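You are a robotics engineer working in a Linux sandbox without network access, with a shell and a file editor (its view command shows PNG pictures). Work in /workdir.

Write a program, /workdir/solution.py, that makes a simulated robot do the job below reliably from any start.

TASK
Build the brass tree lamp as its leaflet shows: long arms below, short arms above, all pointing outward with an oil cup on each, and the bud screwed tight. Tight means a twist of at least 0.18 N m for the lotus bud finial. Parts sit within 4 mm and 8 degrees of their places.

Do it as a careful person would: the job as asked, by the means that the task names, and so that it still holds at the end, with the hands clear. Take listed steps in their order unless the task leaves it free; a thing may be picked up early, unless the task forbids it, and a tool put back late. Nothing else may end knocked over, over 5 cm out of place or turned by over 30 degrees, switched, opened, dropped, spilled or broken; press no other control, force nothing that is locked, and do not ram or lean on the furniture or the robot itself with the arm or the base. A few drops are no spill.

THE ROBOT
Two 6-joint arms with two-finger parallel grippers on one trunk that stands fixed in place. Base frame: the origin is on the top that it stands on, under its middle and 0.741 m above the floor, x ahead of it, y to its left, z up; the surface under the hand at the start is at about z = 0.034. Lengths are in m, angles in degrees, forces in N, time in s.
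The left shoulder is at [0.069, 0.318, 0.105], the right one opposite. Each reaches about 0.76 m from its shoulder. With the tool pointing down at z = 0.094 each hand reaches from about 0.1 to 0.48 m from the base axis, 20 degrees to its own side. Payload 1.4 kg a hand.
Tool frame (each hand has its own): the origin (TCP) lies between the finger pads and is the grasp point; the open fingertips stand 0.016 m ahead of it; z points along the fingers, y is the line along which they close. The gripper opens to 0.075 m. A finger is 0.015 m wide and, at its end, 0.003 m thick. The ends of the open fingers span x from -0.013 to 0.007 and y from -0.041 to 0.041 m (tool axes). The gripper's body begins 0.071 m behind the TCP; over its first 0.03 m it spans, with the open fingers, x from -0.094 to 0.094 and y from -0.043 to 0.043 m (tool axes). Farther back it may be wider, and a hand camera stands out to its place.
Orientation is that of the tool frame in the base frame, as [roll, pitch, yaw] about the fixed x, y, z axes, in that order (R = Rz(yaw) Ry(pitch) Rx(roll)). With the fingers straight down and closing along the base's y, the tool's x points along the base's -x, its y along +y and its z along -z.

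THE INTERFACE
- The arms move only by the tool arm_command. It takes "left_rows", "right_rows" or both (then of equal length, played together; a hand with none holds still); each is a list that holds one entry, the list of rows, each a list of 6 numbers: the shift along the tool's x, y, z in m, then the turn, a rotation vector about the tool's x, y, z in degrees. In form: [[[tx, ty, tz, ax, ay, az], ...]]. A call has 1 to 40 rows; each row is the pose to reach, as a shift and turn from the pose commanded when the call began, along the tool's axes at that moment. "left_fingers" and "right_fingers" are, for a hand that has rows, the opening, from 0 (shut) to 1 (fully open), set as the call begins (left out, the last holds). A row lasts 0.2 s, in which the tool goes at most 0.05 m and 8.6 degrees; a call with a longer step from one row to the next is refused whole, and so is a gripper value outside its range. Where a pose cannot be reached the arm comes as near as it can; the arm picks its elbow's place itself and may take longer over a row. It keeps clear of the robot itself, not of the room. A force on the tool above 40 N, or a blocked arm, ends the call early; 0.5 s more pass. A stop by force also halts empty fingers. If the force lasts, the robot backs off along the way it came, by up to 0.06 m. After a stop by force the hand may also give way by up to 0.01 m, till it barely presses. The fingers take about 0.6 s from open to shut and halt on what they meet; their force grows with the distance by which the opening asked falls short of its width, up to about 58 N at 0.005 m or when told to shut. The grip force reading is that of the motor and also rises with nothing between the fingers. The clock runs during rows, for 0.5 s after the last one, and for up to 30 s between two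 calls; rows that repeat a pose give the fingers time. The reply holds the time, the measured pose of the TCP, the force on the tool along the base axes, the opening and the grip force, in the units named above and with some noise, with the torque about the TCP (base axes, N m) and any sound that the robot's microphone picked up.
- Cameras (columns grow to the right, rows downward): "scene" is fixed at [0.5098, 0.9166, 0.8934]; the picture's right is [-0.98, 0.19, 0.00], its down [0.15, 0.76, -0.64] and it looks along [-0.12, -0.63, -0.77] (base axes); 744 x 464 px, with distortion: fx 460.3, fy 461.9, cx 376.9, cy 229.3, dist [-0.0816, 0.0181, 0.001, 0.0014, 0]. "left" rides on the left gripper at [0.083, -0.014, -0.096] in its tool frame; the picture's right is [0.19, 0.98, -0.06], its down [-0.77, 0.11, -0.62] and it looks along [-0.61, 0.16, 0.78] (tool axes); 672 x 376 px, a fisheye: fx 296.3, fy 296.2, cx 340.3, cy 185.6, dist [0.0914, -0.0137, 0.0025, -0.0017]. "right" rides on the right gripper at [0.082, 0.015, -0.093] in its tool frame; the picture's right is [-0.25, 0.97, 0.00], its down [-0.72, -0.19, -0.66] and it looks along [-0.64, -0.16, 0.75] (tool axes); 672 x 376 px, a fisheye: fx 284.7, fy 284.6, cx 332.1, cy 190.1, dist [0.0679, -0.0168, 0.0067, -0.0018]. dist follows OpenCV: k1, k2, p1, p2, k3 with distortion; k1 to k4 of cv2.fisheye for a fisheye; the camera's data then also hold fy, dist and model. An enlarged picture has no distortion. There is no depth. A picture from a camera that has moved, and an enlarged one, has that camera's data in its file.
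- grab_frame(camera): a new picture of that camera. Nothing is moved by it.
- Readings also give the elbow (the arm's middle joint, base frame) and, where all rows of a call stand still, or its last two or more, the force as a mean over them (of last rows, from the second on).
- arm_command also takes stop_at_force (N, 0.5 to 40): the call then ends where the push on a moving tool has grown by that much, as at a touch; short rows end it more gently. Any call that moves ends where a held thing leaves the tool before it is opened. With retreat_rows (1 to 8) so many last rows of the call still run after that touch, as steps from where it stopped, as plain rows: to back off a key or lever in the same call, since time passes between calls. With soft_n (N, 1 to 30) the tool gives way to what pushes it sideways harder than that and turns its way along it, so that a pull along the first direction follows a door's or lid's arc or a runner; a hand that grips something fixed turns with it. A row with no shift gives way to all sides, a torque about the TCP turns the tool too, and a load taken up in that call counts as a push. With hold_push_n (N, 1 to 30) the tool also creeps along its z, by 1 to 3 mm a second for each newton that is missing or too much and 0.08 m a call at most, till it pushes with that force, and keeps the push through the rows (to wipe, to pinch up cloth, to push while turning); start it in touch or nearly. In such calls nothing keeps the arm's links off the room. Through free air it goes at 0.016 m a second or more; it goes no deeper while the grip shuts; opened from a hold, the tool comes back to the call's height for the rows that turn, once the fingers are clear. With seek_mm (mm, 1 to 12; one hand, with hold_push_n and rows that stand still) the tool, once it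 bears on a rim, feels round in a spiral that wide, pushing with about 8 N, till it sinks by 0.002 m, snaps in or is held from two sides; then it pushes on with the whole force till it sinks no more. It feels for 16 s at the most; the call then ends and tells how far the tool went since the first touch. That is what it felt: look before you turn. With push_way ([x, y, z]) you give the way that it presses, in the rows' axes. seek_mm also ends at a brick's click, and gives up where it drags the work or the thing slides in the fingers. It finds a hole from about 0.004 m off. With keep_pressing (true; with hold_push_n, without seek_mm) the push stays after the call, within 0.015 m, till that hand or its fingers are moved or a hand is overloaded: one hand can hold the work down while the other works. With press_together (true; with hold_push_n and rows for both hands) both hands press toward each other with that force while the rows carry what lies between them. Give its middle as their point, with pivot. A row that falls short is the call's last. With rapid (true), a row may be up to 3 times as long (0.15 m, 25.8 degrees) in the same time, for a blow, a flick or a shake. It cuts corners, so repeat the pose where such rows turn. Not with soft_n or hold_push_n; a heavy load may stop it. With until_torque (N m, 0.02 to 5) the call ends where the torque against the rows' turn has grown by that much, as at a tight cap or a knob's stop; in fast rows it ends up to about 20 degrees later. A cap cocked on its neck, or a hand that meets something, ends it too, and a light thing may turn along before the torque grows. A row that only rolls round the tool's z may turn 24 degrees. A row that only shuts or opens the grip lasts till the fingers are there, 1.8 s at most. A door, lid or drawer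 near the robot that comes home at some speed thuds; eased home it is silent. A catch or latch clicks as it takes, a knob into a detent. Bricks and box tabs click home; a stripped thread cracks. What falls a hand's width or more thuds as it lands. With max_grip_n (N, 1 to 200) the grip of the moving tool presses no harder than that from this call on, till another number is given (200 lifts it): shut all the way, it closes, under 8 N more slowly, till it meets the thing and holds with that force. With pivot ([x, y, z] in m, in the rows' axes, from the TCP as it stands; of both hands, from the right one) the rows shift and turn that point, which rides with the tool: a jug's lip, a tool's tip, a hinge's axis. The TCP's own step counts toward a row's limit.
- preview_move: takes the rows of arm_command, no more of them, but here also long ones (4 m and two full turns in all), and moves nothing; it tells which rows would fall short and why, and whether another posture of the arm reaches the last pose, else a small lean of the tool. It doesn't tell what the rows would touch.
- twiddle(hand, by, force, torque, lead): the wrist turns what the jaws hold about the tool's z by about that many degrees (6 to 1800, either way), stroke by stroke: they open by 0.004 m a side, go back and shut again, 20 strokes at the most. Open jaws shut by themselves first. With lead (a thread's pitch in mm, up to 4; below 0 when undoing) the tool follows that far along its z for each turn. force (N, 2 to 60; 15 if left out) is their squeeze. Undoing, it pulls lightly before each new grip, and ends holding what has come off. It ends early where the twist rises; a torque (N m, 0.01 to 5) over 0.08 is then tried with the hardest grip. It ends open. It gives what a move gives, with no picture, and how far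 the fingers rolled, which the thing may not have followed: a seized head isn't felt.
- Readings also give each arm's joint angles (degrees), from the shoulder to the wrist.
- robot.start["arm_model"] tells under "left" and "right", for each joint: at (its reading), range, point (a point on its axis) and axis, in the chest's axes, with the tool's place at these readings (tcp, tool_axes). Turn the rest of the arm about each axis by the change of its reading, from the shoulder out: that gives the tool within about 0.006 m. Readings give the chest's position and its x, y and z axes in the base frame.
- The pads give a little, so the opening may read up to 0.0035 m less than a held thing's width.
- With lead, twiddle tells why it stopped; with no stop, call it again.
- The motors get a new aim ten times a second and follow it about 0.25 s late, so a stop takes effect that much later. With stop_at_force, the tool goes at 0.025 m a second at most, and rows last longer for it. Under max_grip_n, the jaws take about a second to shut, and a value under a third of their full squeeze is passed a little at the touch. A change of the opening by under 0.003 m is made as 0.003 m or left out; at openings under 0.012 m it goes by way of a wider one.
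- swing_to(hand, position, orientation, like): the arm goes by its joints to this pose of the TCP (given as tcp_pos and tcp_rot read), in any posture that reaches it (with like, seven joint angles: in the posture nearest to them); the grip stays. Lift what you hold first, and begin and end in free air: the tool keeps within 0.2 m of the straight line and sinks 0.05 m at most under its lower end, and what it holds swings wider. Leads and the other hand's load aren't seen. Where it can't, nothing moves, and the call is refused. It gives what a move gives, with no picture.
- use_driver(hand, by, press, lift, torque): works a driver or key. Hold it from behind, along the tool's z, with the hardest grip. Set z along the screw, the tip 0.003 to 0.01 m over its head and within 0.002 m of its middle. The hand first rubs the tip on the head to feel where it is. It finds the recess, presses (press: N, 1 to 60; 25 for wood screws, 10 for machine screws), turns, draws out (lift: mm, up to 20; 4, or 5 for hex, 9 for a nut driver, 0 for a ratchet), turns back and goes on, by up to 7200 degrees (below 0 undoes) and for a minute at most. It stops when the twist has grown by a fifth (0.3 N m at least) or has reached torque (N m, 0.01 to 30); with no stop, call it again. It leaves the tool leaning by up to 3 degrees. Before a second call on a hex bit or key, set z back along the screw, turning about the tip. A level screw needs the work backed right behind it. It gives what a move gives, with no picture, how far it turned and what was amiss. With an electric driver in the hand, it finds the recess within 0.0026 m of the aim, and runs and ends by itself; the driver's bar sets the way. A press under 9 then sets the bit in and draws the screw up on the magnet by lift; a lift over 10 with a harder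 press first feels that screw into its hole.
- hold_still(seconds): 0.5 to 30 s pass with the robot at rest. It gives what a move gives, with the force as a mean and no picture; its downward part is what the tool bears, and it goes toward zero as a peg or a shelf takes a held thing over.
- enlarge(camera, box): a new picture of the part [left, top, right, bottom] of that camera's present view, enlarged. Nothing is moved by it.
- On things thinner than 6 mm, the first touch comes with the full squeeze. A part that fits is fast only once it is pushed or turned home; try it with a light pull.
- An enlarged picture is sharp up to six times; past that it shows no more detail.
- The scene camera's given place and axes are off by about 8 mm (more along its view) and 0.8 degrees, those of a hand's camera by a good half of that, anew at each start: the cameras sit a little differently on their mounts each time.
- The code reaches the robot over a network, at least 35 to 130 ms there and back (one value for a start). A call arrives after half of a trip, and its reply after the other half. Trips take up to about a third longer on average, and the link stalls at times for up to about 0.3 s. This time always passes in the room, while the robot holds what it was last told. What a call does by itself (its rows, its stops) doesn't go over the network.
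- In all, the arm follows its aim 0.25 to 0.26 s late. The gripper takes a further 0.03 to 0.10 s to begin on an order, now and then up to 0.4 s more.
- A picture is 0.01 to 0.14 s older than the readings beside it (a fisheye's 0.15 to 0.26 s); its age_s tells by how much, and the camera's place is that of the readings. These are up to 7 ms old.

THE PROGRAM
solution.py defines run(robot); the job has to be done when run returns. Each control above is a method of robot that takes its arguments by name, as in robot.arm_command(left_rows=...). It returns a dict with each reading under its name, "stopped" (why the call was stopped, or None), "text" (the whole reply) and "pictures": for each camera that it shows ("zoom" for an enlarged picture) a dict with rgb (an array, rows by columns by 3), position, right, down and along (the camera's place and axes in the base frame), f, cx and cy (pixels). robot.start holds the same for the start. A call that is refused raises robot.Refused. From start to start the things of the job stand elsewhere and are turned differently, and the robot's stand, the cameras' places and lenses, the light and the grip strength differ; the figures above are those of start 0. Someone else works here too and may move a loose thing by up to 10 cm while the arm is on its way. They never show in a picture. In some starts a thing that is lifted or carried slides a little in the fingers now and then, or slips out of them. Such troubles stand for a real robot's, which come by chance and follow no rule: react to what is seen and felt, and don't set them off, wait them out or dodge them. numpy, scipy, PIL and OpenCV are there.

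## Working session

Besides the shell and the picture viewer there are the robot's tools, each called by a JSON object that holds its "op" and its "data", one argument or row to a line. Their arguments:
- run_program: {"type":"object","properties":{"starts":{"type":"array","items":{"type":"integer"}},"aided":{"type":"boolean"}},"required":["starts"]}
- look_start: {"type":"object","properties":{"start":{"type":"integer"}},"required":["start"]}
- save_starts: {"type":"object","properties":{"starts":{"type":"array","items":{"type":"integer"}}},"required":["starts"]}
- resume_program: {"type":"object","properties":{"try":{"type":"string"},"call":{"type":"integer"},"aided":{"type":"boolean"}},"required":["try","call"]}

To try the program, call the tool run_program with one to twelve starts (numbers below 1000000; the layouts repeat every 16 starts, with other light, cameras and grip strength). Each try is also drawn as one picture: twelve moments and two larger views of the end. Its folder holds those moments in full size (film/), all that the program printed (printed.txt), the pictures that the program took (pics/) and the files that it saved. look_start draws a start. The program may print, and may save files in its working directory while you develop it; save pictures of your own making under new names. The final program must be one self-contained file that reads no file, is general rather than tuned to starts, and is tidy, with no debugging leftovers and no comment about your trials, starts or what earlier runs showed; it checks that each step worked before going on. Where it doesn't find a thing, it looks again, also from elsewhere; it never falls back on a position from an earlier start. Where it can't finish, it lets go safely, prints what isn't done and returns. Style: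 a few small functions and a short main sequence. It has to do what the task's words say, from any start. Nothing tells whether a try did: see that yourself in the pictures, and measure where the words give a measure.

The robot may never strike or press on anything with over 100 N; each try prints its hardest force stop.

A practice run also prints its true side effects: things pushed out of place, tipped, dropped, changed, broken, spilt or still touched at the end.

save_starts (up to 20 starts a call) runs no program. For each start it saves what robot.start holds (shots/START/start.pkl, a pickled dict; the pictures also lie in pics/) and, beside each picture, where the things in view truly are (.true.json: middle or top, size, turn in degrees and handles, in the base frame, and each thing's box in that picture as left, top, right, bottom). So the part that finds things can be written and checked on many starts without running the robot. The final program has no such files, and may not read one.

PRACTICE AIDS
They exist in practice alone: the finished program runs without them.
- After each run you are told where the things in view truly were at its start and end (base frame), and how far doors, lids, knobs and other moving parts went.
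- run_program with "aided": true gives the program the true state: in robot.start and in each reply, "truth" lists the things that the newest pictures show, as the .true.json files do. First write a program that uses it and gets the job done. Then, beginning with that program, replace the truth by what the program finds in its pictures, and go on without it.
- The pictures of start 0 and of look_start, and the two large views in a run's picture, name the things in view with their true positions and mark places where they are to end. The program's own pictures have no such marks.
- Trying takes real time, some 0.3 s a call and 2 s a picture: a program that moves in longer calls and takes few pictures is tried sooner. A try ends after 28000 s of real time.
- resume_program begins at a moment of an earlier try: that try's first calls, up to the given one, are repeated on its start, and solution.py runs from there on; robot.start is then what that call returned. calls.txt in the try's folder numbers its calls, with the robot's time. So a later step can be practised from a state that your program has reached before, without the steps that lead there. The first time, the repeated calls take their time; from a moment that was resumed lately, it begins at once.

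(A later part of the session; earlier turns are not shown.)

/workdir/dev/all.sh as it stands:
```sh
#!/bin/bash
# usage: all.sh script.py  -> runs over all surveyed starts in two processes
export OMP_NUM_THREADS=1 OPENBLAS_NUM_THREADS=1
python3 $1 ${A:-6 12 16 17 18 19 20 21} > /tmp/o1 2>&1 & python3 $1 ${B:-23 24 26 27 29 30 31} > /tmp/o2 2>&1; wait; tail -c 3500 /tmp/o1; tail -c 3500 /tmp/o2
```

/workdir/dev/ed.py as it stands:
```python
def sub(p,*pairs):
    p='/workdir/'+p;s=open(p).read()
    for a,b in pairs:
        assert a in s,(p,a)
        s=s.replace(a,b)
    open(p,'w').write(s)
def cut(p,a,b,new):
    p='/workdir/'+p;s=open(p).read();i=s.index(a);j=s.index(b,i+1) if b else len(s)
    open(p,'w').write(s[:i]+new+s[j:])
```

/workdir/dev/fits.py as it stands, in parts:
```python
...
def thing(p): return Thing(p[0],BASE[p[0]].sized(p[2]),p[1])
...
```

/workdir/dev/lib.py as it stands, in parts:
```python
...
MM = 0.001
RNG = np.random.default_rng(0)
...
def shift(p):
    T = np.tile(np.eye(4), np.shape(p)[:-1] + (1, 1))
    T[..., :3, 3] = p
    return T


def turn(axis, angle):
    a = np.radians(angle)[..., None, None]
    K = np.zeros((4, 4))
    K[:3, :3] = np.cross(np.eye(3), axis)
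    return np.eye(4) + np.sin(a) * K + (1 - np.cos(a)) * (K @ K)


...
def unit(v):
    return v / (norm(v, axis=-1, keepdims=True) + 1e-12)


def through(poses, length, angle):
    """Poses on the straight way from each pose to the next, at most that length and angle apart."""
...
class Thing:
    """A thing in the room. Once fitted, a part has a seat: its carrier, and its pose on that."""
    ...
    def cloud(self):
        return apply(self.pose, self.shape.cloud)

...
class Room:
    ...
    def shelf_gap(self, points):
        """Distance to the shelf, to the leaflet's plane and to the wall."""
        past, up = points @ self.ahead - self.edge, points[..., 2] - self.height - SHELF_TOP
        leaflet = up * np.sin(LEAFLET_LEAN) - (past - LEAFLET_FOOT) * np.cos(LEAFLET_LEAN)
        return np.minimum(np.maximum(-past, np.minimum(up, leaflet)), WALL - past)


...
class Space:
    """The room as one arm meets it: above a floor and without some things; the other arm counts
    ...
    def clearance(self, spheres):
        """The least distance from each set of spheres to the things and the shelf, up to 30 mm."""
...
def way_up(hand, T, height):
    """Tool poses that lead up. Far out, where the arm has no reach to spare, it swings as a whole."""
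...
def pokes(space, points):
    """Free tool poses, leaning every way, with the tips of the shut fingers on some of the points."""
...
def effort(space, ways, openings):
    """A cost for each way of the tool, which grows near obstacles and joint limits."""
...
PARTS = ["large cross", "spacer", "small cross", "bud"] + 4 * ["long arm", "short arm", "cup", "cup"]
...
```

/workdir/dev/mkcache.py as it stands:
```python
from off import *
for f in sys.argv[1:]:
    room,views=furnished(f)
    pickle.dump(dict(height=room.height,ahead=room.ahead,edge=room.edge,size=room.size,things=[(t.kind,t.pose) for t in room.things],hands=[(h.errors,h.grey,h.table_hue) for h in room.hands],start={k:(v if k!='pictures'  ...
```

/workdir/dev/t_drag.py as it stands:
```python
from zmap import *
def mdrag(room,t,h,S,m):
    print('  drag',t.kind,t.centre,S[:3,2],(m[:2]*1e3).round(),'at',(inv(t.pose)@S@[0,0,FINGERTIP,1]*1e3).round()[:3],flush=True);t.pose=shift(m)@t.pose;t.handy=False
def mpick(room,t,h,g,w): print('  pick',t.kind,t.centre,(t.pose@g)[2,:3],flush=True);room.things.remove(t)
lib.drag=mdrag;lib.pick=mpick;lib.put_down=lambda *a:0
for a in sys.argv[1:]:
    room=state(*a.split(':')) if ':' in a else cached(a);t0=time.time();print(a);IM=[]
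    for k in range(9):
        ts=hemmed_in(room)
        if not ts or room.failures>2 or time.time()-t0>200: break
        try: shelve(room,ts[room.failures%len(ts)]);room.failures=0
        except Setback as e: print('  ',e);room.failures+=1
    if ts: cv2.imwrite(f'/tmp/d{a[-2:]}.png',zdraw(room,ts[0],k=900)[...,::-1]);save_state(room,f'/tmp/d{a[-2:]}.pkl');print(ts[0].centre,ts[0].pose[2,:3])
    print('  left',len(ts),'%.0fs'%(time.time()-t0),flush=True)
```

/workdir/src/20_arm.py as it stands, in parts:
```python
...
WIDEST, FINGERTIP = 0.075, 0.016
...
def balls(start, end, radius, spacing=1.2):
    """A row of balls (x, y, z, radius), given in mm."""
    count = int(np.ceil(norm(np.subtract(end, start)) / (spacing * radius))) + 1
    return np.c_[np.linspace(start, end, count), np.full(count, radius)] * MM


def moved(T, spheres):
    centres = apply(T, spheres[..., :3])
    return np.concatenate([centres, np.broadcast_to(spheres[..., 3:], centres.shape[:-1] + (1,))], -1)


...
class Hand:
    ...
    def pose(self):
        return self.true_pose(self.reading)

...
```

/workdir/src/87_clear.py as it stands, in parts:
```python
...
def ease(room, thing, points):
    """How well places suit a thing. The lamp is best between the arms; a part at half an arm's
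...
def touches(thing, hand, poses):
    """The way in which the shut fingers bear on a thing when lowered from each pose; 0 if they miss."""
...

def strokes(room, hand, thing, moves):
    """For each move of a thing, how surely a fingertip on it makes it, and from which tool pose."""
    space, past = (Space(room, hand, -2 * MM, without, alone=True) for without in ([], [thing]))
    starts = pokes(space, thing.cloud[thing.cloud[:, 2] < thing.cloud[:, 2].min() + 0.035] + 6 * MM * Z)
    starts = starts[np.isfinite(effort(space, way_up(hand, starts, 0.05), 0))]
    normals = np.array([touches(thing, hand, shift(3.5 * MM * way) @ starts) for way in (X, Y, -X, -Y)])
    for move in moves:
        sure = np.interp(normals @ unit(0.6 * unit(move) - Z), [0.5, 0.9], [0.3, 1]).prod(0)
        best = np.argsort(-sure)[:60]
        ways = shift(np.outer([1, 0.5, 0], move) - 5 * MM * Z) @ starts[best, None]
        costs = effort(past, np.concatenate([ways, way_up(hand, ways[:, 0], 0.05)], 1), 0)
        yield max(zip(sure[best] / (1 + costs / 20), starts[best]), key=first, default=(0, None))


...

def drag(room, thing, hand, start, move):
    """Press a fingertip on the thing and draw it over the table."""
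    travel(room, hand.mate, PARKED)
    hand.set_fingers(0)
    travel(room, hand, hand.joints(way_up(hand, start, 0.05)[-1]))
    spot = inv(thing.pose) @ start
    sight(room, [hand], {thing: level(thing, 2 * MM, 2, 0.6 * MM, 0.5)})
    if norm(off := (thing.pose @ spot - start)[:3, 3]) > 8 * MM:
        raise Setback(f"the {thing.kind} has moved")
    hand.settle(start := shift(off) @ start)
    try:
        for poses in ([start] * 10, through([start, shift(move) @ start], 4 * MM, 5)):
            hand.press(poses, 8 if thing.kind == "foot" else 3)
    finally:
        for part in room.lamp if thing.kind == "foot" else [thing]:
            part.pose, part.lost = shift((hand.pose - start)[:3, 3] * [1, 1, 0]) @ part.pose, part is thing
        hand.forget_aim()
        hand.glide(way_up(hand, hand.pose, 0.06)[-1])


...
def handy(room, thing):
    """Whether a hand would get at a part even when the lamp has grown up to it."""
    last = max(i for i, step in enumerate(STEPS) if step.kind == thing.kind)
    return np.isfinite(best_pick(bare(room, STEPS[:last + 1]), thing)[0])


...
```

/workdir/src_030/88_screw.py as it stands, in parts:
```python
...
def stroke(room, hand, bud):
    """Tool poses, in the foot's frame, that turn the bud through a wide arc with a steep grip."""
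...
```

View /workdir/view/m.png

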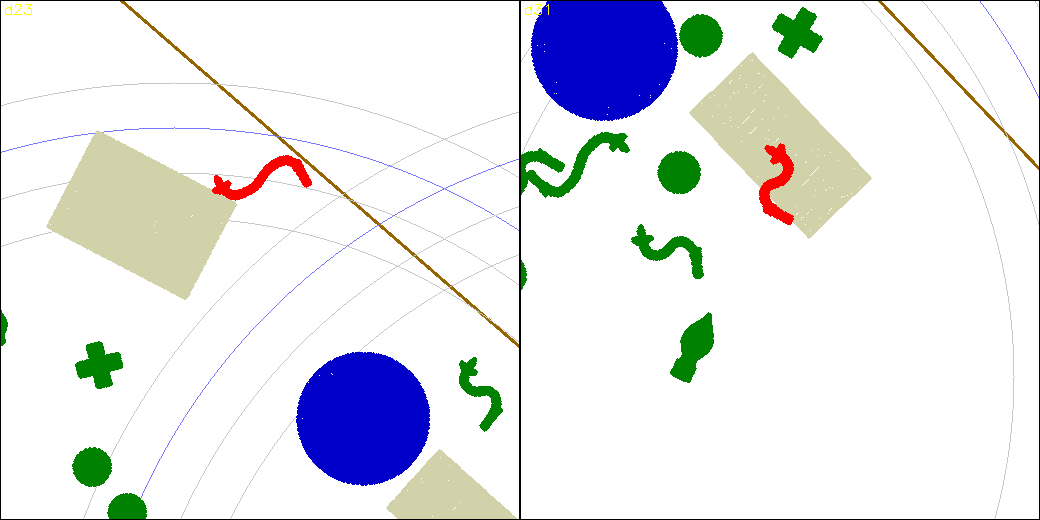

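```bash
cd /workdir/dev && export OMP_NUM_THREADS=1 && python3 - <<'E'
from ed import *
cut('src/87_clear.py','def strokes(','def drag(','''def strokes(room, hand, thing, ways):
    """For each way of a thing, how surely a fingertip on it draws it along, and from which tool pose."""
    space, past = (Space(room, hand, -2 * MM, without, alone=True) for without in ([], [thing]))
    starts = pokes(space, thing.cloud[thing.cloud[:, 2] < thing.cloud[:, 2].min() + 0.035] + 6 * MM * Z)
    starts = starts[np.isfinite(effort(space, way_up(hand, starts, 0.05), 0))]
    normals = np.array([touches(thing, hand, shift(3.5 * MM * off) @ starts) for off in (X, Y, -X, -Y)])
    for way in ways:
        pulls = unit(0.6 * unit(way[[1, -1]] - way[[0, -2]]) - Z)
        sure = np.interp(normals @ pulls.T, [0.5, 0.9], [0.3, 1]).prod(0).min(1)
        best = np.argsort(-sure)[:80]
        poses = shift(way[::-4] - 5 * MM * Z) @ starts[best, None]
        costs = effort(past, np.concatenate([poses, way_up(hand, poses[:, 0], 0.05)], 1), 0)
        yield max(zip(sure[best] / (1 + costs / 20), starts[best]), key=first, default=(0, None))


def best_stroke(room, thing):
    """The likely gain in ease, the hand, the tool's start and the way, in two legs, of the best
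    stroke. An end that grazes the shelf just swings aside."""
    legs = turn(Z, RNG.uniform(0, 360, (1500, 2)))[..., :3, 0] * RNG.uniform(MM, 0.011, (1500, 2, 1))
    ways, roomy = np.cumsum(legs.repeat(10, 1), 1), copy(room)
    roomy.edge += 0.025 * ("arm" in thing.kind)
    gains = ease(room, thing, thing.centre + ways[:, -1]) - ease(room, thing, thing.centre) - norm(legs, axis=2).sum(1)
    outline = moved(thing.pose, thing.shape.balls[::len(thing.shape.balls) // 150 + 1])
    gaps = Space(roomy, room.hands[0], without=[thing]).clearance(moved(shift(ways), outline))
    gains = (gaps.min(1) > 0) * (gains + gaps[:, -1] - 0.02 + 0.01 * room.failures * (thing.kind in PARTS))
    best = np.argsort(-gains)[np.arange(min(30, int(np.sum(gains > 0)**0.5)))**2]
    for i in best[:12 * (thing.kind in PARTS)]:
        gains[i] += 0.1 * handy(room, Thing(thing.kind, thing.shape, shift(ways[i, -1]) @ thing.pose))
    return max(((sure * gains[i], hand, start, ways[i]) for hand in room.hands
                for i, (sure, start) in zip(best, strokes(room, hand, thing, ways[best]))), key=first, default=[0])


''')
sub('src/87_clear.py',('def drag(room, thing, hand, start, move):','def drag(room, thing, hand, start, way):'),
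('through([start, shift(move) @ start], 4 * MM, 5)','through([start, *shift(way) @ start], 6 * MM, 5)'))
cut('dev/t_drag.py','def mdrag','def mpick','''def mdrag(room,t,h,S,m):
    print('  drag',t.kind,t.centre,S[:3,2],(m[[9,19],:2]*1e3).round().ravel(),'at',(inv(t.pose)@S@[0,0,FINGERTIP,1]*1e3).round()[:3],flush=True);t.pose=shift(m[-1])@t.pose;t.pose=shift(room.ahead*min(0,room.shelf_gap(t.cloud).min()))@t.pose;t.handy=False
''')
E
cd ..; python3 build.py lib; cd dev; ./all.sh mkcache.py; A="24 6 23 16" B="19 18 29 31 23 030_start21:40" timeout 400 ./all.sh t_drag.py
```

```text
24
  drag long arm [0.82 0.34 0.  ] [ 0.86 -0.22 -0.46] [ -48.   89. -129.  142.] at [93. 14. 24.]
  drag long arm [0.69 0.48 0.  ] [ 0.63  0.08 -0.77] [ -83.  -10. -109.  -23.] at [81. 13. 26.]
  pick bud [0.27 0.32 0.01] [-0.31  0.   -0.95]
  left 0 28s
6
  drag cup [0.74 0.46 0.01] [ 0.85 -0.1  -0.51] [ -77.  -28. -171.  -24.] at [-11.  13.  37.]
  pick cup [0.57 0.44 0.01] [-0.77 -0.   -0.63]
  pick cup [0.57 0.56 0.01] [-0.78  0.   -0.63]
  drag long arm [0.82 0.43 0.  ] [ 0.72  0.57 -0.4 ] [ -80.   55. -160.   63.] at [95. 14. 27.]
  left 0 37s
23
  drag long arm [ 0.69  0.51 -0.  ] [ 0.54  0.43 -0.73] [ -58.   -7. -164.  -24.] at [56.  9.  5.]
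  pick short arm [ 0.56  0.04 -0.  ] [-0.73  0.1  -0.68]
  drag long arm [0.75 0.25 0.  ] [ 0.69 -0.24 -0.69] [ -28.  -36.  -99. -113.] at [30.  9. 20.]
  left 0 38s
16
  drag long arm [0.74 0.25 0.01] [ 0.85  0.3  -0.42] [-72. -19. -86. -32.] at [78. 13. 23.]
  left 0 26s
19
  pick cup [0.55 0.53 0.01] [-0.66  0.   -0.75]
  drag long arm [0.66 0.54 0.01] [ 0.72  0.12 -0.68] [ -77.  -39. -146.  -74.] at [68.  9. 10.]
  drag long arm [0.72 0.45 0.01] [ 0.75  0.21 -0.62] [ -41.   89. -143.  116.] at [ 31. -10.  15.]
  pick cup [0.77 0.25 0.01] [-0.68 -0.53 -0.52]
  left 0 39s
18
  pick short arm [ 0.51  0.12 -0.  ] [-0.43 -0.09 -0.9 ]
  drag long arm [0.75 0.38 0.  ] [ 0.65  0.37 -0.66] [ -34.   61. -101.   96.] at [82. 14. 28.]
  left 0 24s
29
  drag large cross [0.73 0.47 0.01] [ 0.77  0.13 -0.62] [ -65.    6. -169.    8.] at [-6.  8. 28.]
  left 0 27s
31
  drag long arm [0.71 0.55 0.01] [ 0.71  0.3  -0.64] [-105.    5. -214.    5.] at [6. 8. 9.]
  left 0 23s
23
  drag long arm [ 0.69  0.51 -0.  ] [ 0.67  0.42 -0.61] [ -82.  -53. -176.  -60.] at [-4.  8. -9.]
  pick short arm [ 0.56  0.04 -0.  ] [-0.73  0.1  -0.68]
  drag long arm [0.75 0.25 0.  ] [ 0.73  0.06 -0.68] [ -52.  -80. -116.  -70.] at [48.  8. 13.]
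  left 0 36s
030_start21:40
  left 0 1s
```

```bash
cd /workdir; ls; wc -l src/*; ls dev; ls runs | tail -20
```

```text
build.py
cache
dev
mont.py
pics
runs
shots
solution.py
src
src_030
start0
view
    88 src/10_geometry.py
   282 src/20_arm.py
   157 src/30_view.py
   107 src/40_calibrate.py
   144 src/50_shapes.py
   138 src/55_fit.py
   137 src/58_find.py
   144 src/60_room.py
    83 src/70_survey.py
    62 src/75_sight.py
   170 src/80_plan.py
   168 src/85_handle.py
   140 src/87_clear.py
    74 src/88_screw.py
   141 src/90_main.py
  2035 total
87_clear_push.txt
__pycache__
a.py
all.sh
b.py
bot0.py
cached.py
close_poses.pkl
dry.py
ed.py
errfit.py
fits.py
groups.py
kin.py
lib.py
main_c.py
main_close.py
main_p.py
main_q.py
main_survey.py
main_x.py
maps.py
mkcache.py
mock.py
off.py
plot.py
prelude.py
probe.py
replay.py
sfm.py
sfm_006_start12.pkl
sfm_006_start4.pkl
sfm_006_start9.pkl
shapefit.py
states.py
story.sh
t_all.py
t_drag.py
t_edge.py
t_find.py
t_fit.py
t_free.py
t_mock.py
t_plan.py
t_prof.py
t_push.py
t_shape.py
t_shape2.py
t_sight.py
trace.py
zmap.py
024_start23
025_start23
026_start23
027_start23
028_start23
029_start12
029_start16
029_start17
029_start18
029_start20
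030_start16
030_start17
030_start18
030_start20
030_start21
030_start23
031_start20
032_start20
033_start20
034_start24
```

```bash
cd /workdir; cat src/10_geometry.py src/20_arm.py
```

```text
"""Builds the brass tree lamp. Lengths are in metres and angles in degrees, unless noted."""
from collections import Counter, namedtuple
from contextlib import suppress
from copy import copy
from functools import cache, cached_property
from itertools import combinations, product
from operator import itemgetter

import cv2
import numpy as np
from numpy.linalg import inv, norm
from scipy import ndimage, sparse
from scipy.interpolate import CubicSpline
from scipy.linalg import block_diag
from scipy.sparse.csgraph import dijkstra
from scipy.spatial import ConvexHull, cKDTree
from scipy.spatial.distance import cdist
from scipy.spatial.transform import Rotation

X, Y, Z = np.eye(3)
MM = 0.001
RNG = np.random.default_rng(0)
first = itemgetter(0)


class Setback(Exception):
    """A step did not work out; it may be tried again from a fresh look."""


# ---------------------------------------------------------------- poses (4 x 4, any batch shape)

def screw(v):
    """The pose made of the shift v[:3] and the rotation vector v[3:]."""
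    v = np.asarray(v, float)
    T = shift(v[..., :3])
    R = Rotation.from_rotvec(v[..., 3:].reshape(-1, 3), degrees=True).as_matrix()
    T[..., :3, :3] = R.reshape(v.shape[:-1] + (3, 3))
    return T


def unscrew(T):
    v = Rotation.from_matrix(T[..., :3, :3].reshape(-1, 3, 3)).as_rotvec(degrees=True)
    return np.concatenate([T[..., :3, 3], v.reshape(T.shape[:-2] + (3,))], -1)


def shift(p):
    T = np.tile(np.eye(4), np.shape(p)[:-1] + (1, 1))
    T[..., :3, 3] = p
    return T


def turn(axis, angle):
    a = np.radians(angle)[..., None, None]
    K = np.zeros((4, 4))
    K[:3, :3] = np.cross(np.eye(3), axis)
    return np.eye(4) + np.sin(a) * K + (1 - np.cos(a)) * (K @ K)


def any_way(points):
    """Poses at the points, turned at random."""
    return screw(np.c_[points, Rotation.random(len(points), RNG).as_rotvec(degrees=True)])


def apply(T, points):
    return points @ np.swapaxes(T[..., :3, :3], -1, -2) + T[..., None, :3, 3]


def unit(v):
    return v / (norm(v, axis=-1, keepdims=True) + 1e-12)


def through(poses, length, angle):
    """Poses on the straight way from each pose to the next, at most that length and angle apart."""
    steps = []
    for A, B in zip(poses, poses[1:]):
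        move = unscrew(inv(A) @ B)
        count = int(max(norm(move[:3]) / length, norm(move[3:]) / angle)) + 1
        steps += [*A @ screw(np.outer(np.arange(1, count + 1) / count, move))]
    return np.array(steps)


def grid(*axes):
    return np.stack(np.meshgrid(*axes, indexing="ij"), -1)


def thin(points, step):
    """One of the points for each cube of that size."""
    return points[np.unique(np.round(points / step) @ [1, 1e4, 1e8], return_index=True)[1]]
# ---------------------------------------------------------------- the arms

LINKS = [((0, 0, 0.105), Z), ((0.02, 0, 0), Y), ((0, 0, 0.264), Y),
         ((0.245, 0, 0.06), Y), ((0.074, 0, 0), Z), ((0, 0, 0), X)]
FLANGE = shift([0.1663, 0, -0.044]) @ turn(Y, 90)
LIMITS = np.array([[-145, -88, -71, -88, -88, -118], [145, 118, 85, 88, 88, 118]])
MASSES = [(1, 1.47, (0, 0, 0.132)), (2, 0.98, (0.12, 0, 0.054)), (3, 0.47, (0.06, 0, 0.055)),
          (4, 0.4, (0.035, 0, 0)), (6, 0.7, (-0.04, 0, -0.1))]
WIDEST, FINGERTIP = 0.075, 0.016
FRICTION = np.array([0.2, 0.55, -0.7, 0.55, 0.55, 0.55])

# How an arm may differ from its readings: a rigid move, joint zeros, flex per N m, camera bracket.
ERROR_MEAN = np.r_[np.zeros(12), 0, 0.05, 0.055, 0.33, 0.57, 0, np.zeros(6)]
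ERROR_SPREAD = np.r_[[15 * MM] * 3, 1.5, 1.5, 0.7, 0.7, 1, 1, 3, 3, 3, 1e-3, 0.02, 0.02, 0.05, 0.1, 1e-3,
                     4 * MM, 4 * MM, 8 * MM, [0.45] * 3]


def link_frames(stand, q):
    """The frames of the six links and of the tool."""
    frames = [stand]
    for i, (offset, axis) in enumerate(LINKS):
        frames.append(frames[-1] @ shift(offset) @ turn(axis, q[..., i]))
    return frames[1:] + [frames[-1] @ FLANGE]


def joint_angles(stand, T):
    """Inverse kinematics. A pose beyond reach gives an elbow angle outside LIMITS."""
    T = inv(stand) @ T @ inv(FLANGE)
    heading = np.degrees(np.arctan2(T[..., 1, 3], T[..., 0, 3]))
    T = turn(Z, -heading) @ T
    pitch = np.arctan2(-T[..., 2, 0], T[..., 0, 0])
    out = T[..., 0, 3] - 0.02 - 0.074 * np.cos(pitch)
    up = T[..., 2, 3] - 0.105 + 0.074 * np.sin(pitch)
    upper, fore = 0.264, np.hypot(0.245, 0.06)
    bend = np.arccos(np.clip((out**2 + up**2 - upper**2 - fore**2) / (2 * upper * fore), -1, 1))
    shoulder = np.arctan2(out, up) - np.arctan2(fore * np.sin(bend), upper + fore * np.cos(bend))
    elbow = bend - np.arctan2(0.245, 0.06)
    W = turn(Y, -np.degrees(pitch)) @ T
    rest = [shoulder, elbow, pitch - shoulder - elbow,
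            np.arctan2(W[..., 1, 0], W[..., 0, 0]), np.arctan2(W[..., 2, 1], W[..., 2, 2])]
    return np.stack([heading, *np.degrees(rest)], -1)


def gravity_torques(frames):
    torques = np.zeros(frames[0].shape[:-2] + (6,))
    for link, mass, centre in MASSES:
        for i, (_, axis) in enumerate(LINKS[:link + 1]):
            lever = (frames[link] @ [*centre, 1] - frames[i][..., 3])[..., :3]
            moment = np.cross(lever, -9.81 * mass * Z)
            torques[..., i] += (moment * (frames[i][..., :3, :3] @ axis)).sum(-1)
    return torques


def balls(start, end, radius, spacing=1.2):
    """A row of balls (x, y, z, radius), given in mm."""
    count = int(np.ceil(norm(np.subtract(end, start)) / (spacing * radius))) + 1
    return np.c_[np.linspace(start, end, count), np.full(count, radius)] * MM


def moved(T, spheres):
    centres = apply(T, spheres[..., :3])
    return np.concatenate([centres, np.broadcast_to(spheres[..., 3:], centres.shape[:-1] + (1,))], -1)


def finger_balls():
    rows, z = [], 14.3
    while z > -72:
        radius = np.interp(z, [-66, -12, 14.3], [14, 3.6, 1.7])
        heel = np.interp(z, [-66, -43, 16], [-94, -55, -5])
        rows.append(balls((5.5 - radius, radius, z), (heel + radius, radius, z), radius, 1.6))
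        z -= 1.7 * radius
    return np.vstack(rows)


FINGER = finger_balls()
PALM = np.vstack([balls((-78, y, -88), (-8, y, -88), 20) for y in (-28, 0, 28)]
                 + [balls((-44, 0, -120), (-44, 0, -175), 36)])
ELBOW = MM * np.array([(x, y, z, 42) for x, z in ((0, 0), (30, 45), (70, 60)) for y in (-30, 30)])
LIMBS = {1: balls((0, 0, 70), (0, 0, 264), 47), 2: np.vstack([ELBOW, balls((105, 0, 58), (245, 0, 60), 43)]),
         3: balls((74, 0, 62), (74, 0, 62), 42)}
POLE = np.vstack([balls((0, 0, 10), (0, 0, 60), 66), balls((0, 0, 50), (-200, 0, 600), 58)])


class Hand:
    """One arm with its gripper and camera. Poses and joint angles are the true ones, as far as
    the errors of its readings are known."""

    def __init__(self, robot, name):
        self.robot, self.name, self.reply = robot, name, robot.start
        self.stand = shift([0.06, 0.3 if name == "left" else -0.3, 0])
        self.lens = robot.start["pictures"][name]
        self.bracket = inv(self.reading) @ camera_pose(self.lens)
        self.set_errors(ERROR_MEAN)
        self.forget_aim()
        self.opening = self.read("opening")
        self.mate = self.load = self.grip = None
        back = (self.bracket @ [0, 0, -0.014, 1])[:3] / MM
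        self.palm = np.vstack([PALM, balls(back, back, 21), balls(back, (-15, 0, -135), 11)])
        self.gaze = balls(back, (0, 0, 0), 12)
        self.base = moved(self.stand, np.vstack(
            [balls((0, 0, 30), (0, 0, 105), 66)]
            + [balls((x, -95, -6), (x, 95, -6), 18) for x in (-26, 0, 26)]))

    def set_errors(self, errors):
        self.errors = errors
        self.mount = self.bracket @ screw(errors[18:])

    def read(self, name):
        return np.array(self.reply[f"{self.name}_{name}"])

    @property
    def reading(self):
        T = shift(self.read("tcp_pos"))
        T[:3, :3] = Rotation.from_euler("xyz", self.read("tcp_rot"), degrees=True).as_matrix()
        return T

    @property
    def pose(self):
        return self.true_pose(self.reading)

    @property
    def q(self):
        return self.joints(self.pose)

    def tool(self, q):
        return link_frames(self.stand, np.asarray(q, float))[-1]

    def joints(self, T):
        return joint_angles(self.stand, T)

    def bend(self, q):
        """How far the joints truly are from these readings. The rigid part fades at full stretch."""
        frames = link_frames(np.eye(4), q)
        axes = np.stack([T[..., :3, :3] @ axis for T, (_, axis) in zip(frames, LINKS)], -1)
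        origins = np.stack([T[..., :3, 3] for T in frames[:6]], -1)
        moves = np.concatenate([np.radians(np.cross(origins, axes, axis=-2)), axes], -2)
        rigid = inv(moves + 1e-9 * np.eye(6)) @ self.errors[:6]
        rigid /= np.abs(rigid / 8.6).max(-1, keepdims=True).clip(1)
        return rigid + self.errors[6:12] + self.errors[12:18] * gravity_torques(frames)

    def unbent(self, q, rounds=5):
        read = q
        for _ in range(rounds):
            read = (q - self.bend(read)).clip(LIMITS[0] - 4)
        return read

    def true_pose(self, reading):
        q = self.joints(reading)
        return self.tool(q + self.bend(q))

    def slack(self, q):
        """Degrees left to the nearest joint limit, or to the wrist standing over the shoulder."""
        a, b, c = np.moveaxis(np.radians(np.cumsum(q[..., 1:4], -1)), -1, 0)
        wrist = 0.02 + 0.264 * np.sin(a) + 0.245 * np.cos(b) + 0.06 * np.sin(b) + 0.074 * np.cos(c)
        left = np.minimum(np.minimum(q - LIMITS[0], LIMITS[1] - q).min(-1), (wrist - 0.05) * 200)
        read = self.unbent(q[left > 0], 1)
        left[left > 0] = np.minimum(left[left > 0], np.minimum(read - LIMITS[0], LIMITS[1] - read).min(-1))
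        return left

    def gripper(self, opening):
        """The balls that cover fingers, palm and camera, in the tool frame."""
        finger = FINGER + [0, opening / 2, 0, 0]
        return np.vstack([finger, finger * [1, -1, 1, 1], self.palm])

    def carried(self):
        """The balls that cover what it holds, in the tool frame."""
        return self.load and moved(inv(self.grip), self.load.shape.balls)

    def body(self, q, opening, load=None):
        """The balls that cover the gripper, a load and the arm."""
        frames = link_frames(self.stand, q)
        front = self.gripper(opening) if load is None else np.vstack([self.gripper(opening), load])
        return np.concatenate([moved(frames[-1], front)]
                              + [moved(frames[i], limb) for i, limb in LIMBS.items()], -2)

    def bulk(self, q=None):
        """What the other arm has to keep out of: only fingers and load may be approached closely."""
        body = self.body(self.q if q is None else q, self.opening, self.carried())
        body[..., 3] += 0.02 * (body[..., 3] > 0.015)
        return body.reshape(-1, 4)

    def play(self, poses, **options):
        """Run through the poses, one a row."""
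        aims = self.tool(self.unbent(self.joints(np.array(poses))) + self.trim)
        aims, self.goal = through([self.aim, *aims], 0.049, 8.5), poses[-1]
        for i in range(0, len(aims), 20):
            self.command(aims[i:i + 20], **options)

    def command(self, aims, **options):
        rows = unscrew(inv(self.aim) @ aims)
        self.reply = self.robot.arm_command(**{f"{self.name}_rows": [rows.tolist()]}, **options)
        self.mate.reply, self.aim = self.reply, aims[-1]
        if stopped := self.reply["stopped"] or "out of reach" in self.reply["text"]:
            self.forget_aim()
        if thing := self.load:
            thing.pose = self.pose @ inv(self.grip)
            if self.read("opening") < 0.4 * self.opening or "left the tool" in self.reply["text"]:
                self.load, thing.lost = None, True
                raise Setback(f"the {thing.kind} slipped from the fingers")
        if stopped and "torque grew" not in self.reply["text"]:
            raise Setback(f"the {self.name} arm was stopped: {self.reply['stopped'] or 'out of reach'}")

    def forget_aim(self):
        self.goal, self.aim, self.trim, self.aim_known = self.pose, self.reading, np.zeros(6), False

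    def anchor(self):
        """Rows count from the last aim, which a stop leaves unknown: set it anew, in free air."""
        if not self.aim_known:
            self.forget_aim()
            with suppress(self.robot.Refused):
                self.reply = self.robot.swing_to(
                    hand=self.name, position=self.read("tcp_pos").tolist(),
                    orientation=self.read("tcp_rot").tolist(), like=self.read("joint angles").tolist())
                self.aim_known = True

    def sweep(self, goal):
        """Turn all joints evenly to the goal, in rows as long as they may be, and ease in."""
        q = np.linspace(self.joints(self.goal), goal, 200)
        steps = unscrew(inv(self.tool(q[:-1])) @ self.tool(q[1:]))
        effort = np.maximum(norm(steps[:, :3], axis=1) / 0.046, norm(steps[:, 3:], axis=1) / 8)
        total = np.r_[0, np.cumsum(np.maximum(effort, np.abs(q[1] - q[0]).max() / 14))]
        marks = np.linspace(0, total[-1], int(total[-1]) + 2)[1:]
        marks = np.r_[marks[:-1], total[-1] - marks[0] * np.array([0.3, 0, 0])]
        self.play(self.tool(np.stack([np.interp(marks, total, a) for a in q.T], -1)))

    def follow(self, route):
        self.anchor()
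        self.trim = np.zeros(6)
        for goal in route:
            self.sweep(goal)

    def glide(self, *goals, tremble=True):
        """Go straight from goal to goal, and shake off the joints' friction with a fading tremble."""
        poses = through([self.goal, *goals], 0.01, 5)
        swings = np.linspace(1, 0, 8) * (-1)**np.arange(8) if tremble else [0]
        self.play([*poses, *self.tool(self.joints(poses[-1]) + np.outer(swings, FRICTION))])

    def settle(self, goal):
        """Glide to a goal in free air, and make up for the sag under the load."""
        for gain in (0.9, 0.6, 0.4, 0.3):
            self.glide(goal)
            if not 0.8 * MM < norm((self.pose - goal)[:3, 3]) < 0.015:
                break
            self.trim = self.trim + gain * (self.joints(goal) - self.q)

    def press(self, poses, force):
        """Run through the poses while bearing down, and go on bearing down."""
        self.play(poses, hold_push_n=force, push_way=(-self.aim[2, :3]).tolist(), keep_pressing=True)

    def relax(self):
        """Stop pushing."""
        self.trim = np.zeros(6)
        self.play([self.pose])

    def set_fingers(self, opening, **options):
        self.command(np.array([self.aim]), **{f"{self.name}_fingers": min(opening / WIDEST, 1)},
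                     **options)
        self.opening = float(self.read("opening"))

    def enlarge(self, box):
        return self.robot.enlarge(camera=self.name, box=[int(v) for v in box])["pictures"]["zoom"]

    def look(self, points):
        """A picture enlarged round the points."""
        height, width = self.lens["rgb"].shape[:2]
        rays = unit(apply(inv(self.pose @ self.mount), points))
        angle = np.arccos(rays[:, 2:])
        pixels = (unit(rays[:, :2]) * angle * (1 + self.lens["dist"][0] * angle**2)
                  * self.lens["f"] + [self.lens["cx"], self.lens["cy"]])
        half = np.clip(np.ptp(pixels, axis=0).max() / 2 + 18, 45, 150)
        centre = np.clip((pixels.min(0) + pixels.max(0)) / 2, half, [width - half, height - half])
        return View(self, self.enlarge([*centre - half, *centre + half]))

    def look_round(self):
        """All that the camera sees beyond the fingers, pieced together from enlarged pictures."""
        wide = dict(rgb=np.zeros((600, 1400, 3), np.uint8), f=480, cx=700, cy=460)
        for left in (50, 382, 216):
            tile = self.enlarge([left, 0, left + 240, 240])
            k = wide["f"] / tile["f"]
            M = np.array([[k, 0, wide["cx"] - k * tile["cx"]], [0, k, wide["cy"] - k * tile["cy"]]])
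            cv2.warpAffine(tile["rgb"], M, (1400, 600), wide["rgb"], borderMode=cv2.BORDER_TRANSPARENT)
        return View(self, {**tile, **wide})
```

```bash
cd /workdir; cat src/60_room.py src/70_survey.py src/75_sight.py
```

```text
# ---------------------------------------------------------------- the room, and ways through it

SHELF_TOP, LEAFLET_FOOT, LEAFLET_LEAN, WALL = 0.038, 0.025, np.radians(30), 0.225
OVER_ALL, OVER_PARTS = 0.21, 0.07
PARKED = np.array([0, -42, 0, 62, 0, 0])


class Room:
    """What is known of the table, the shelf with the leaflet behind it, the things and the hands."""

    def __init__(self, robot):
        self.robot = robot
        self.hands = left, right = Hand(robot, "left"), Hand(robot, "right")
        left.mate, right.mate = right, left
        self.height, self.cruise, self.size = 0.0, OVER_ALL, 1.0
        self.ahead, self.edge = X, np.inf
        self.things, self.places, self.shapes = [], [], {}
        self.twist, self.failures = 0.0, 0

    @property
    def lamp(self):
        return [thing for thing in self.things if thing.seat or thing.kind == "foot"]

    @property
    def held(self):
        return [hand.load for hand in self.hands if hand.load]

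    @property
    def loose(self):
        return [t for t in self.things if t.kind in PARTS and not t.seat and t not in self.held]

    def shelf_gap(self, points):
        """Distance to the shelf, to the leaflet's plane and to the wall."""
        past, up = points @ self.ahead - self.edge, points[..., 2] - self.height - SHELF_TOP
        leaflet = up * np.sin(LEAFLET_LEAN) - (past - LEAFLET_FOOT) * np.cos(LEAFLET_LEAN)
        return np.minimum(np.maximum(-past, np.minimum(up, leaflet)), WALL - past)


def nearest_hand(room, point):
    return min(room.hands, key=lambda hand: norm(hand.stand[:3, 3] - point))


def ball_gap(spheres, others):
    """The least distance from each set of spheres to any of the others."""
    flat = spheres.reshape(-1, 4)
    gaps = [(cdist(some[:, :3], others[:, :3]) - others[:, 3]).min(1) - some[:, 3]
            for some in np.array_split(flat, len(flat) // 1000 + 1)]
    return np.concatenate(gaps).reshape(spheres.shape[:-1]).min(-1)


class Space:
    """The room as one arm meets it: above a floor and without some things; the other arm counts
    where it is, unless this one is alone, and in the postures `mate_at`."""

    def __init__(self, room, hand, floor=0, without=(), alone=False, mate_at=()):
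        self.room, self.hand, self.floor = room, hand, room.height + floor
        self.caution = room.failures % 5 * 5 * MM
        robot = np.vstack([np.vstack([hand.mate.base, POLE]) + [0, 0, 0, 0.01 + self.caution], [0, 0, -1, 0],
                           *map(hand.mate.bulk, mate_at if alone else [hand.mate.q, *mate_at])])
        self.bulk, self.fingers = robot[robot[:, 3] > 0.015], robot[robot[:, 3] <= 0.015]
        cloud = np.vstack([-Z] + [t.cloud for t in room.things if t not in (*without, *room.held)])
        self.things = cKDTree(cloud, 32, balanced_tree=False)

    def clearance(self, spheres):
        """The least distance from each set of spheres to the things and the shelf, up to 30 mm."""
        centres, radii = spheres[..., :3], spheres[..., 3]
        gaps = self.room.shelf_gap(centres)
        for some, bound in ((radii < 0.015, 0.045), (radii >= 0.015, 0.08)):
            far = self.things.query(centres[some], distance_upper_bound=bound)[0]
            gaps[some] = np.minimum(gaps[some], far)
        return (gaps - radii).min(-1).clip(None, 0.03)

    def gaps(self, q, opening=None, load=None):
        """For each set of joint angles, how far the arm is from the things, the floor, the rest of
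        the robot, itself and its limits."""
        hand = self.hand
        if opening is None:
            opening, load = hand.opening, hand.carried()
        gaps, slack = np.full((*q.shape[:-1], 7), -1.0), hand.slack(q)
        if (able := slack > -8).any():
            body = hand.body(q[able], opening, load)
            front = body[:, :-sum(map(len, LIMBS.values()))]
            beside = moved(inv(link_frames(hand.stand, q[able])[1]), front)
            gaps[able] = np.c_[self.clearance(body), (front[..., 2] - front[..., 3]).min(1) - self.floor,
                               ball_gap(body, self.bulk), ball_gap(body, self.fingers),
                               ball_gap(front, hand.base) - self.caution, ball_gap(beside, LIMBS[1]) - 0.01,
                               0.015 + slack[able] * MM]
        return gaps

    def gap(self, q, opening=None):
        return self.gaps(q, opening).min(-1)

    def route(self, goal):
        """Joint angles to pass on the way to the goal: the shortest free way in a random net."""
        ends = np.array([self.hand.q, goal])
        tight = self.gaps(ends) - MM

        def free(q):
            needed = (tight + 0.7 * MM * cdist(q, ends)[..., None]).min(1).clip(None, 0.015)
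            return (self.gaps(q) > needed).all(1)

        def line(a, b):
            return np.linspace(a, b, int(np.abs(a - b).max() / 1.5) + 3)[1:-1]

        if free(line(*ends)).all():
            return [goal]
        raised = [ends * [1, k, k, k, k, 1] + (1 - k) * PARKED for k in (0.7, 0.35, 0)]
        nodes = np.vstack([ends, *raised])
        nodes = np.vstack([*raised] + [RNG.normal(q, s, (25, 6)) for q in nodes for s in (8, 25)])
        nodes = np.vstack([ends, nodes[free(nodes)]])
        lengths, checked = cdist(*[nodes * [1, 1, 1, 0.7, 0.5, 0.3]] * 2) + 20, set()
        for _ in range(1500):
            before, path = dijkstra(lengths, indices=1, return_predecessors=True)[1], [0]
            while before[path[-1]] >= 0:
                path.append(before[path[-1]])
            if len(path) == 1:
                break
            for i, j in set(zip(path, path[1:])) - checked:
                q = line(nodes[i], nodes[j])
                if not (free(q[::7]).all() and free(q).all()):
                    lengths[i, j] = lengths[j, i] = 0
                    break
                checked.add((i, j))
            else:
                return nodes[path[1:]]
        raise Setback(f"the {self.hand.name} arm finds no free way")


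def travel(room, hand, goal):
    """Move an arm freely to the joint angles; the other one makes way if it has to."""
    if np.abs(goal - hand.q).max() < 1.5:
        return
    try:
        route = Space(room, hand, room.cruise).route(goal)
    except Setback:
        hand.mate.follow(Space(room, hand.mate, room.cruise).route(PARKED))
        route = Space(room, hand, room.cruise).route(goal)
    hand.follow(route)


def arrange(room, hand, goal, mate_goal):
    """Move both arms. The first comes back if it had to make way for its mate."""
    for arm, q in ((hand, goal), (hand.mate, mate_goal), (hand, goal)):
        travel(room, arm, q)
# ---------------------------------------------------------------- the first look round

def find_shelf(room):
    """The shelf's front is the longest line where the table meets something yellow."""
    height, width = room.robot.start["pictures"]["scene"]["rgb"].shape[:2]
    view = View(None, room.robot.enlarge(camera="scene", box=[0, 0, width, height])["pictures"]["zoom"])
    image = cv2.GaussianBlur(view.rgb.astype(np.float32), (0, 0), 1)
    points = grid(np.arange(0.2, 0.8, 0.005), np.arange(-0.9, 0.9, 0.01), [0])[:, :, 0]
    lines = []
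    for angle in range(-70, 71):
        pixels = view.project(apply(turn(Z, angle), points)).astype(np.float32)
        red, green, blue = cv2.split(cv2.blur(cv2.remap(image, pixels, None, cv2.INTER_LINEAR), (1, 5)))
        step = np.clip((red - blue)[6:] - (red - blue)[:-6], 0, 40) * (red > 1.1 * green)[:-6]
        lines.append((step.sum(1).max(), angle, points[step.sum(1).argmax(), 0, 0]))
    _, angle, room.edge = max(lines)
    room.ahead = turn(Z, angle)[:3, 0]


def refine_shelf(room, views):
    """Place the shelf's front where the hand cameras see the table end."""
    along = np.cross(Z, room.ahead)
    marks = grid(np.arange(-0.07, 0.07, MM), np.arange(-0.8, 0.8, 0.01))
    points = marks @ [room.ahead, along] + room.edge * room.ahead + room.height * Z
    table = sum(v.pixel(np.int8((v.colours == TABLE) & v.filled), v.project(points)) for v in views)
    steps = table[:-4] - table[4:]
    lines = []
    for slope in np.arange(-0.05, 0.05, 0.001):
        sums, bins = np.histogram(marks[2:-2] @ [1, -slope], 100, (-0.05, 0.05), weights=1.0 * steps)
        lines.append((sums.max(), bins[sums.argmax()], slope))
    _, offset, slope = max(lines)
    room.ahead, room.edge = unit(room.ahead - slope * along), (room.edge + offset) / np.hypot(1, slope)


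def table_cells(room):
    cells = grid(np.arange(-0.1, 0.95, 0.04), np.arange(-0.8, 0.8, 0.04), [room.height]).reshape(-1, 3)
    past = cells @ room.ahead - room.edge
    reach = cdist(cells, [hand.stand[:3, 3] for hand in room.hands]).min(1)
    return cells[(past < 0.02) & (past > -0.6) & (reach < 0.82)]


def outlooks(room, hand, cells, seen, count):
    """Unlike postures to look at the table from, chosen for the cells that were seen least."""
    q = RNG.uniform([-100, -55, -65, 0, -70, -112], [100, 65, 60, 84, 70, 112], (60000, 6))
    cameras = hand.tool(q) @ hand.mount
    q = q[(cameras[:, 2, 2] < -0.3) & (np.abs(cameras[:, 2, 3] - 0.34) < 0.07)][:2500]
    q = q[Space(room, hand, room.cruise).gap(q) > 0.02]
    cameras = hand.tool(q) @ hand.mount
    x, y, z = np.moveaxis(apply(inv(cameras), cells), -1, 0)
    distance = np.sqrt(x * x + y * y + z * z)
    cover = (cameras[:, 2, 3:] / distance - 0.5).clip(0, 0.3) / 0.3
    cover *= (y > -0.7 * z) & (y < 0.1 * z) & (np.abs(x) < 1.3 * z)
    goals = []
    for _ in range(count):
        best = (cover @ 0.5**seen * cdist(q, [hand.q, *goals]).min(1).clip(0, 60)).argmax()
        goals.append(q[best])
        seen += cover[best]
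    return goals


def scan(room, hands, cells, count):
    """So many pictures of the cells from each of the hands."""
    seen, views = np.zeros(len(cells)), []
    for hand in hands:
        goals = outlooks(room, hand, cells, seen, count)
        while goals:
            with suppress(Setback):
                travel(room, hand, goals.pop(np.abs(goals - hand.q).sum(1).argmin()))
                views.append(hand.look_round())
        travel(room, hand, PARKED)
    if len(views) < 0.6 * count * len(hands):
        raise Setback("the arms find no way to look at the table")
    return views


def survey(room):
    for hand in room.hands:
        hand.anchor()
        hand.sweep(hand.q + [0, -12, -10, 0, 0, 0])
        hand.sweep([hand.q[0], *PARKED[1:]])
    views = scan(room, room.hands, table_cells(room), 13)
    for hand in room.hands:
        learn_colours(hand, [view for view in views if view.hand is hand])
    return views
# ---------------------------------------------------------------- closer looks

def vantage(room, hand, points, others=(), mate_at=()):
    """Joint angles from which the hand's camera sees the points best, from another side than the
    other eyes, and which leave the other arm room for its postures. The last may hide the points."""
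    middle = points.mean(0)
    targets = RNG.uniform([-1, -0.5, 1], [1, -0.1, 1], (40000, 3)) * RNG.uniform(0.15, 0.35, (40000, 1))
    q = hand.joints(any_way(middle + 0 * targets) @ shift(-targets) @ inv(hand.mount))
    q = np.vstack([hand.q, q[hand.slack(q) > 4], RNG.uniform(*0.9 * LIMITS, (1000, 6))])
    cameras = hand.tool(q) @ hand.mount
    rays = cameras[:, :3, 3] - middle
    x, y, z = -(rays[:, None] @ cameras[:, :3, :3])[:, 0].T
    worth = (np.abs(x) < z) & (np.abs(y + 0.3 * z) < 0.2 * z) & (rays[:, 2] > 0.3 * z) & (z > 0.15)
    worth = (worth + 1e-3) / (0.1 + norm(rays, axis=1)) / (400 + np.abs(q - hand.q).max(1))
    for eye in others:
        worth *= norm(np.cross(unit(rays), unit(eye - middle)), axis=1).clip(0, 0.9)
    space, best = Space(room, hand, room.cruise, alone=True, mate_at=mate_at), (0, None)
    screens = [moved(t.pose, t.shape.balls * [1, 1, 1, 2]) for t in room.things]
    screens = np.vstack(screens + [hand.mate.body(at, hand.mate.opening) for at in mate_at[-1:]])
    screens = screens[(cdist(screens[:, :3], points).min(1) > 0.012) | (screens[:, 3] > 5 * MM)]
    for some in np.array_split(np.argsort(-worth), 40):
        some = some[worth[some] > best[0]]
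        for i in some[space.gap(q[some]) > 0.018]:
            shown = 0.05 + np.mean(~behind(screens, points, cameras[i, :3, 3]))
            best = max(best, (worth[i] * shown**3, i), key=first)
    if not best[0]:
        raise Setback(f"the {hand.name} camera finds no place to look from")
    return q[best[1]]


def in_fingers(hand):
    """The moves by which a held thing may be off."""
    return leeway(hand.grip @ shift(0.01 * Z), 1.2 * MM, 0.5 * MM, 1.2 * MM, 3, 4, 3)


def spots(thing):
    return apply(thing.pose, thing.shape.balls[:, :3])


def sight(room, hands, spreads, points=None):
    """Look at the points, or else at the first thing, and place the things there anew."""
    things = list(spreads)
    views = [hand.look(spots(things[0]) if points is None else points) for hand in hands]
    before, results = [thing.pose for thing in things], []
    for wider in (1, 2, 3, 4, 6, 6):
        fit({thing: wider * spreads[thing] for thing in things}, views, room.things, at_odds=len(views) > 1)
        qualities = [thing.quality for thing in things]
        results.append((np.mean(qualities) - 0.01 * wider, qualities, [thing.pose for thing in things]))
        for thing, pose in zip(things, before):
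            thing.pose = pose
        if min(qualities) > 0.7:
            break
    _, qualities, poses = max(results, key=first)
    for thing, quality, least in zip(things, qualities, (0.42, 0.28)):
        thing.lost = quality < least
        if thing.lost:
            raise Setback(f"the {thing.kind} is not where it should be")
    for thing, pose in zip(things, poses):
        thing.pose = pose
    for hand in room.hands:
        if hand.load in things:
            hand.grip = inv(hand.load.pose) @ hand.pose
```

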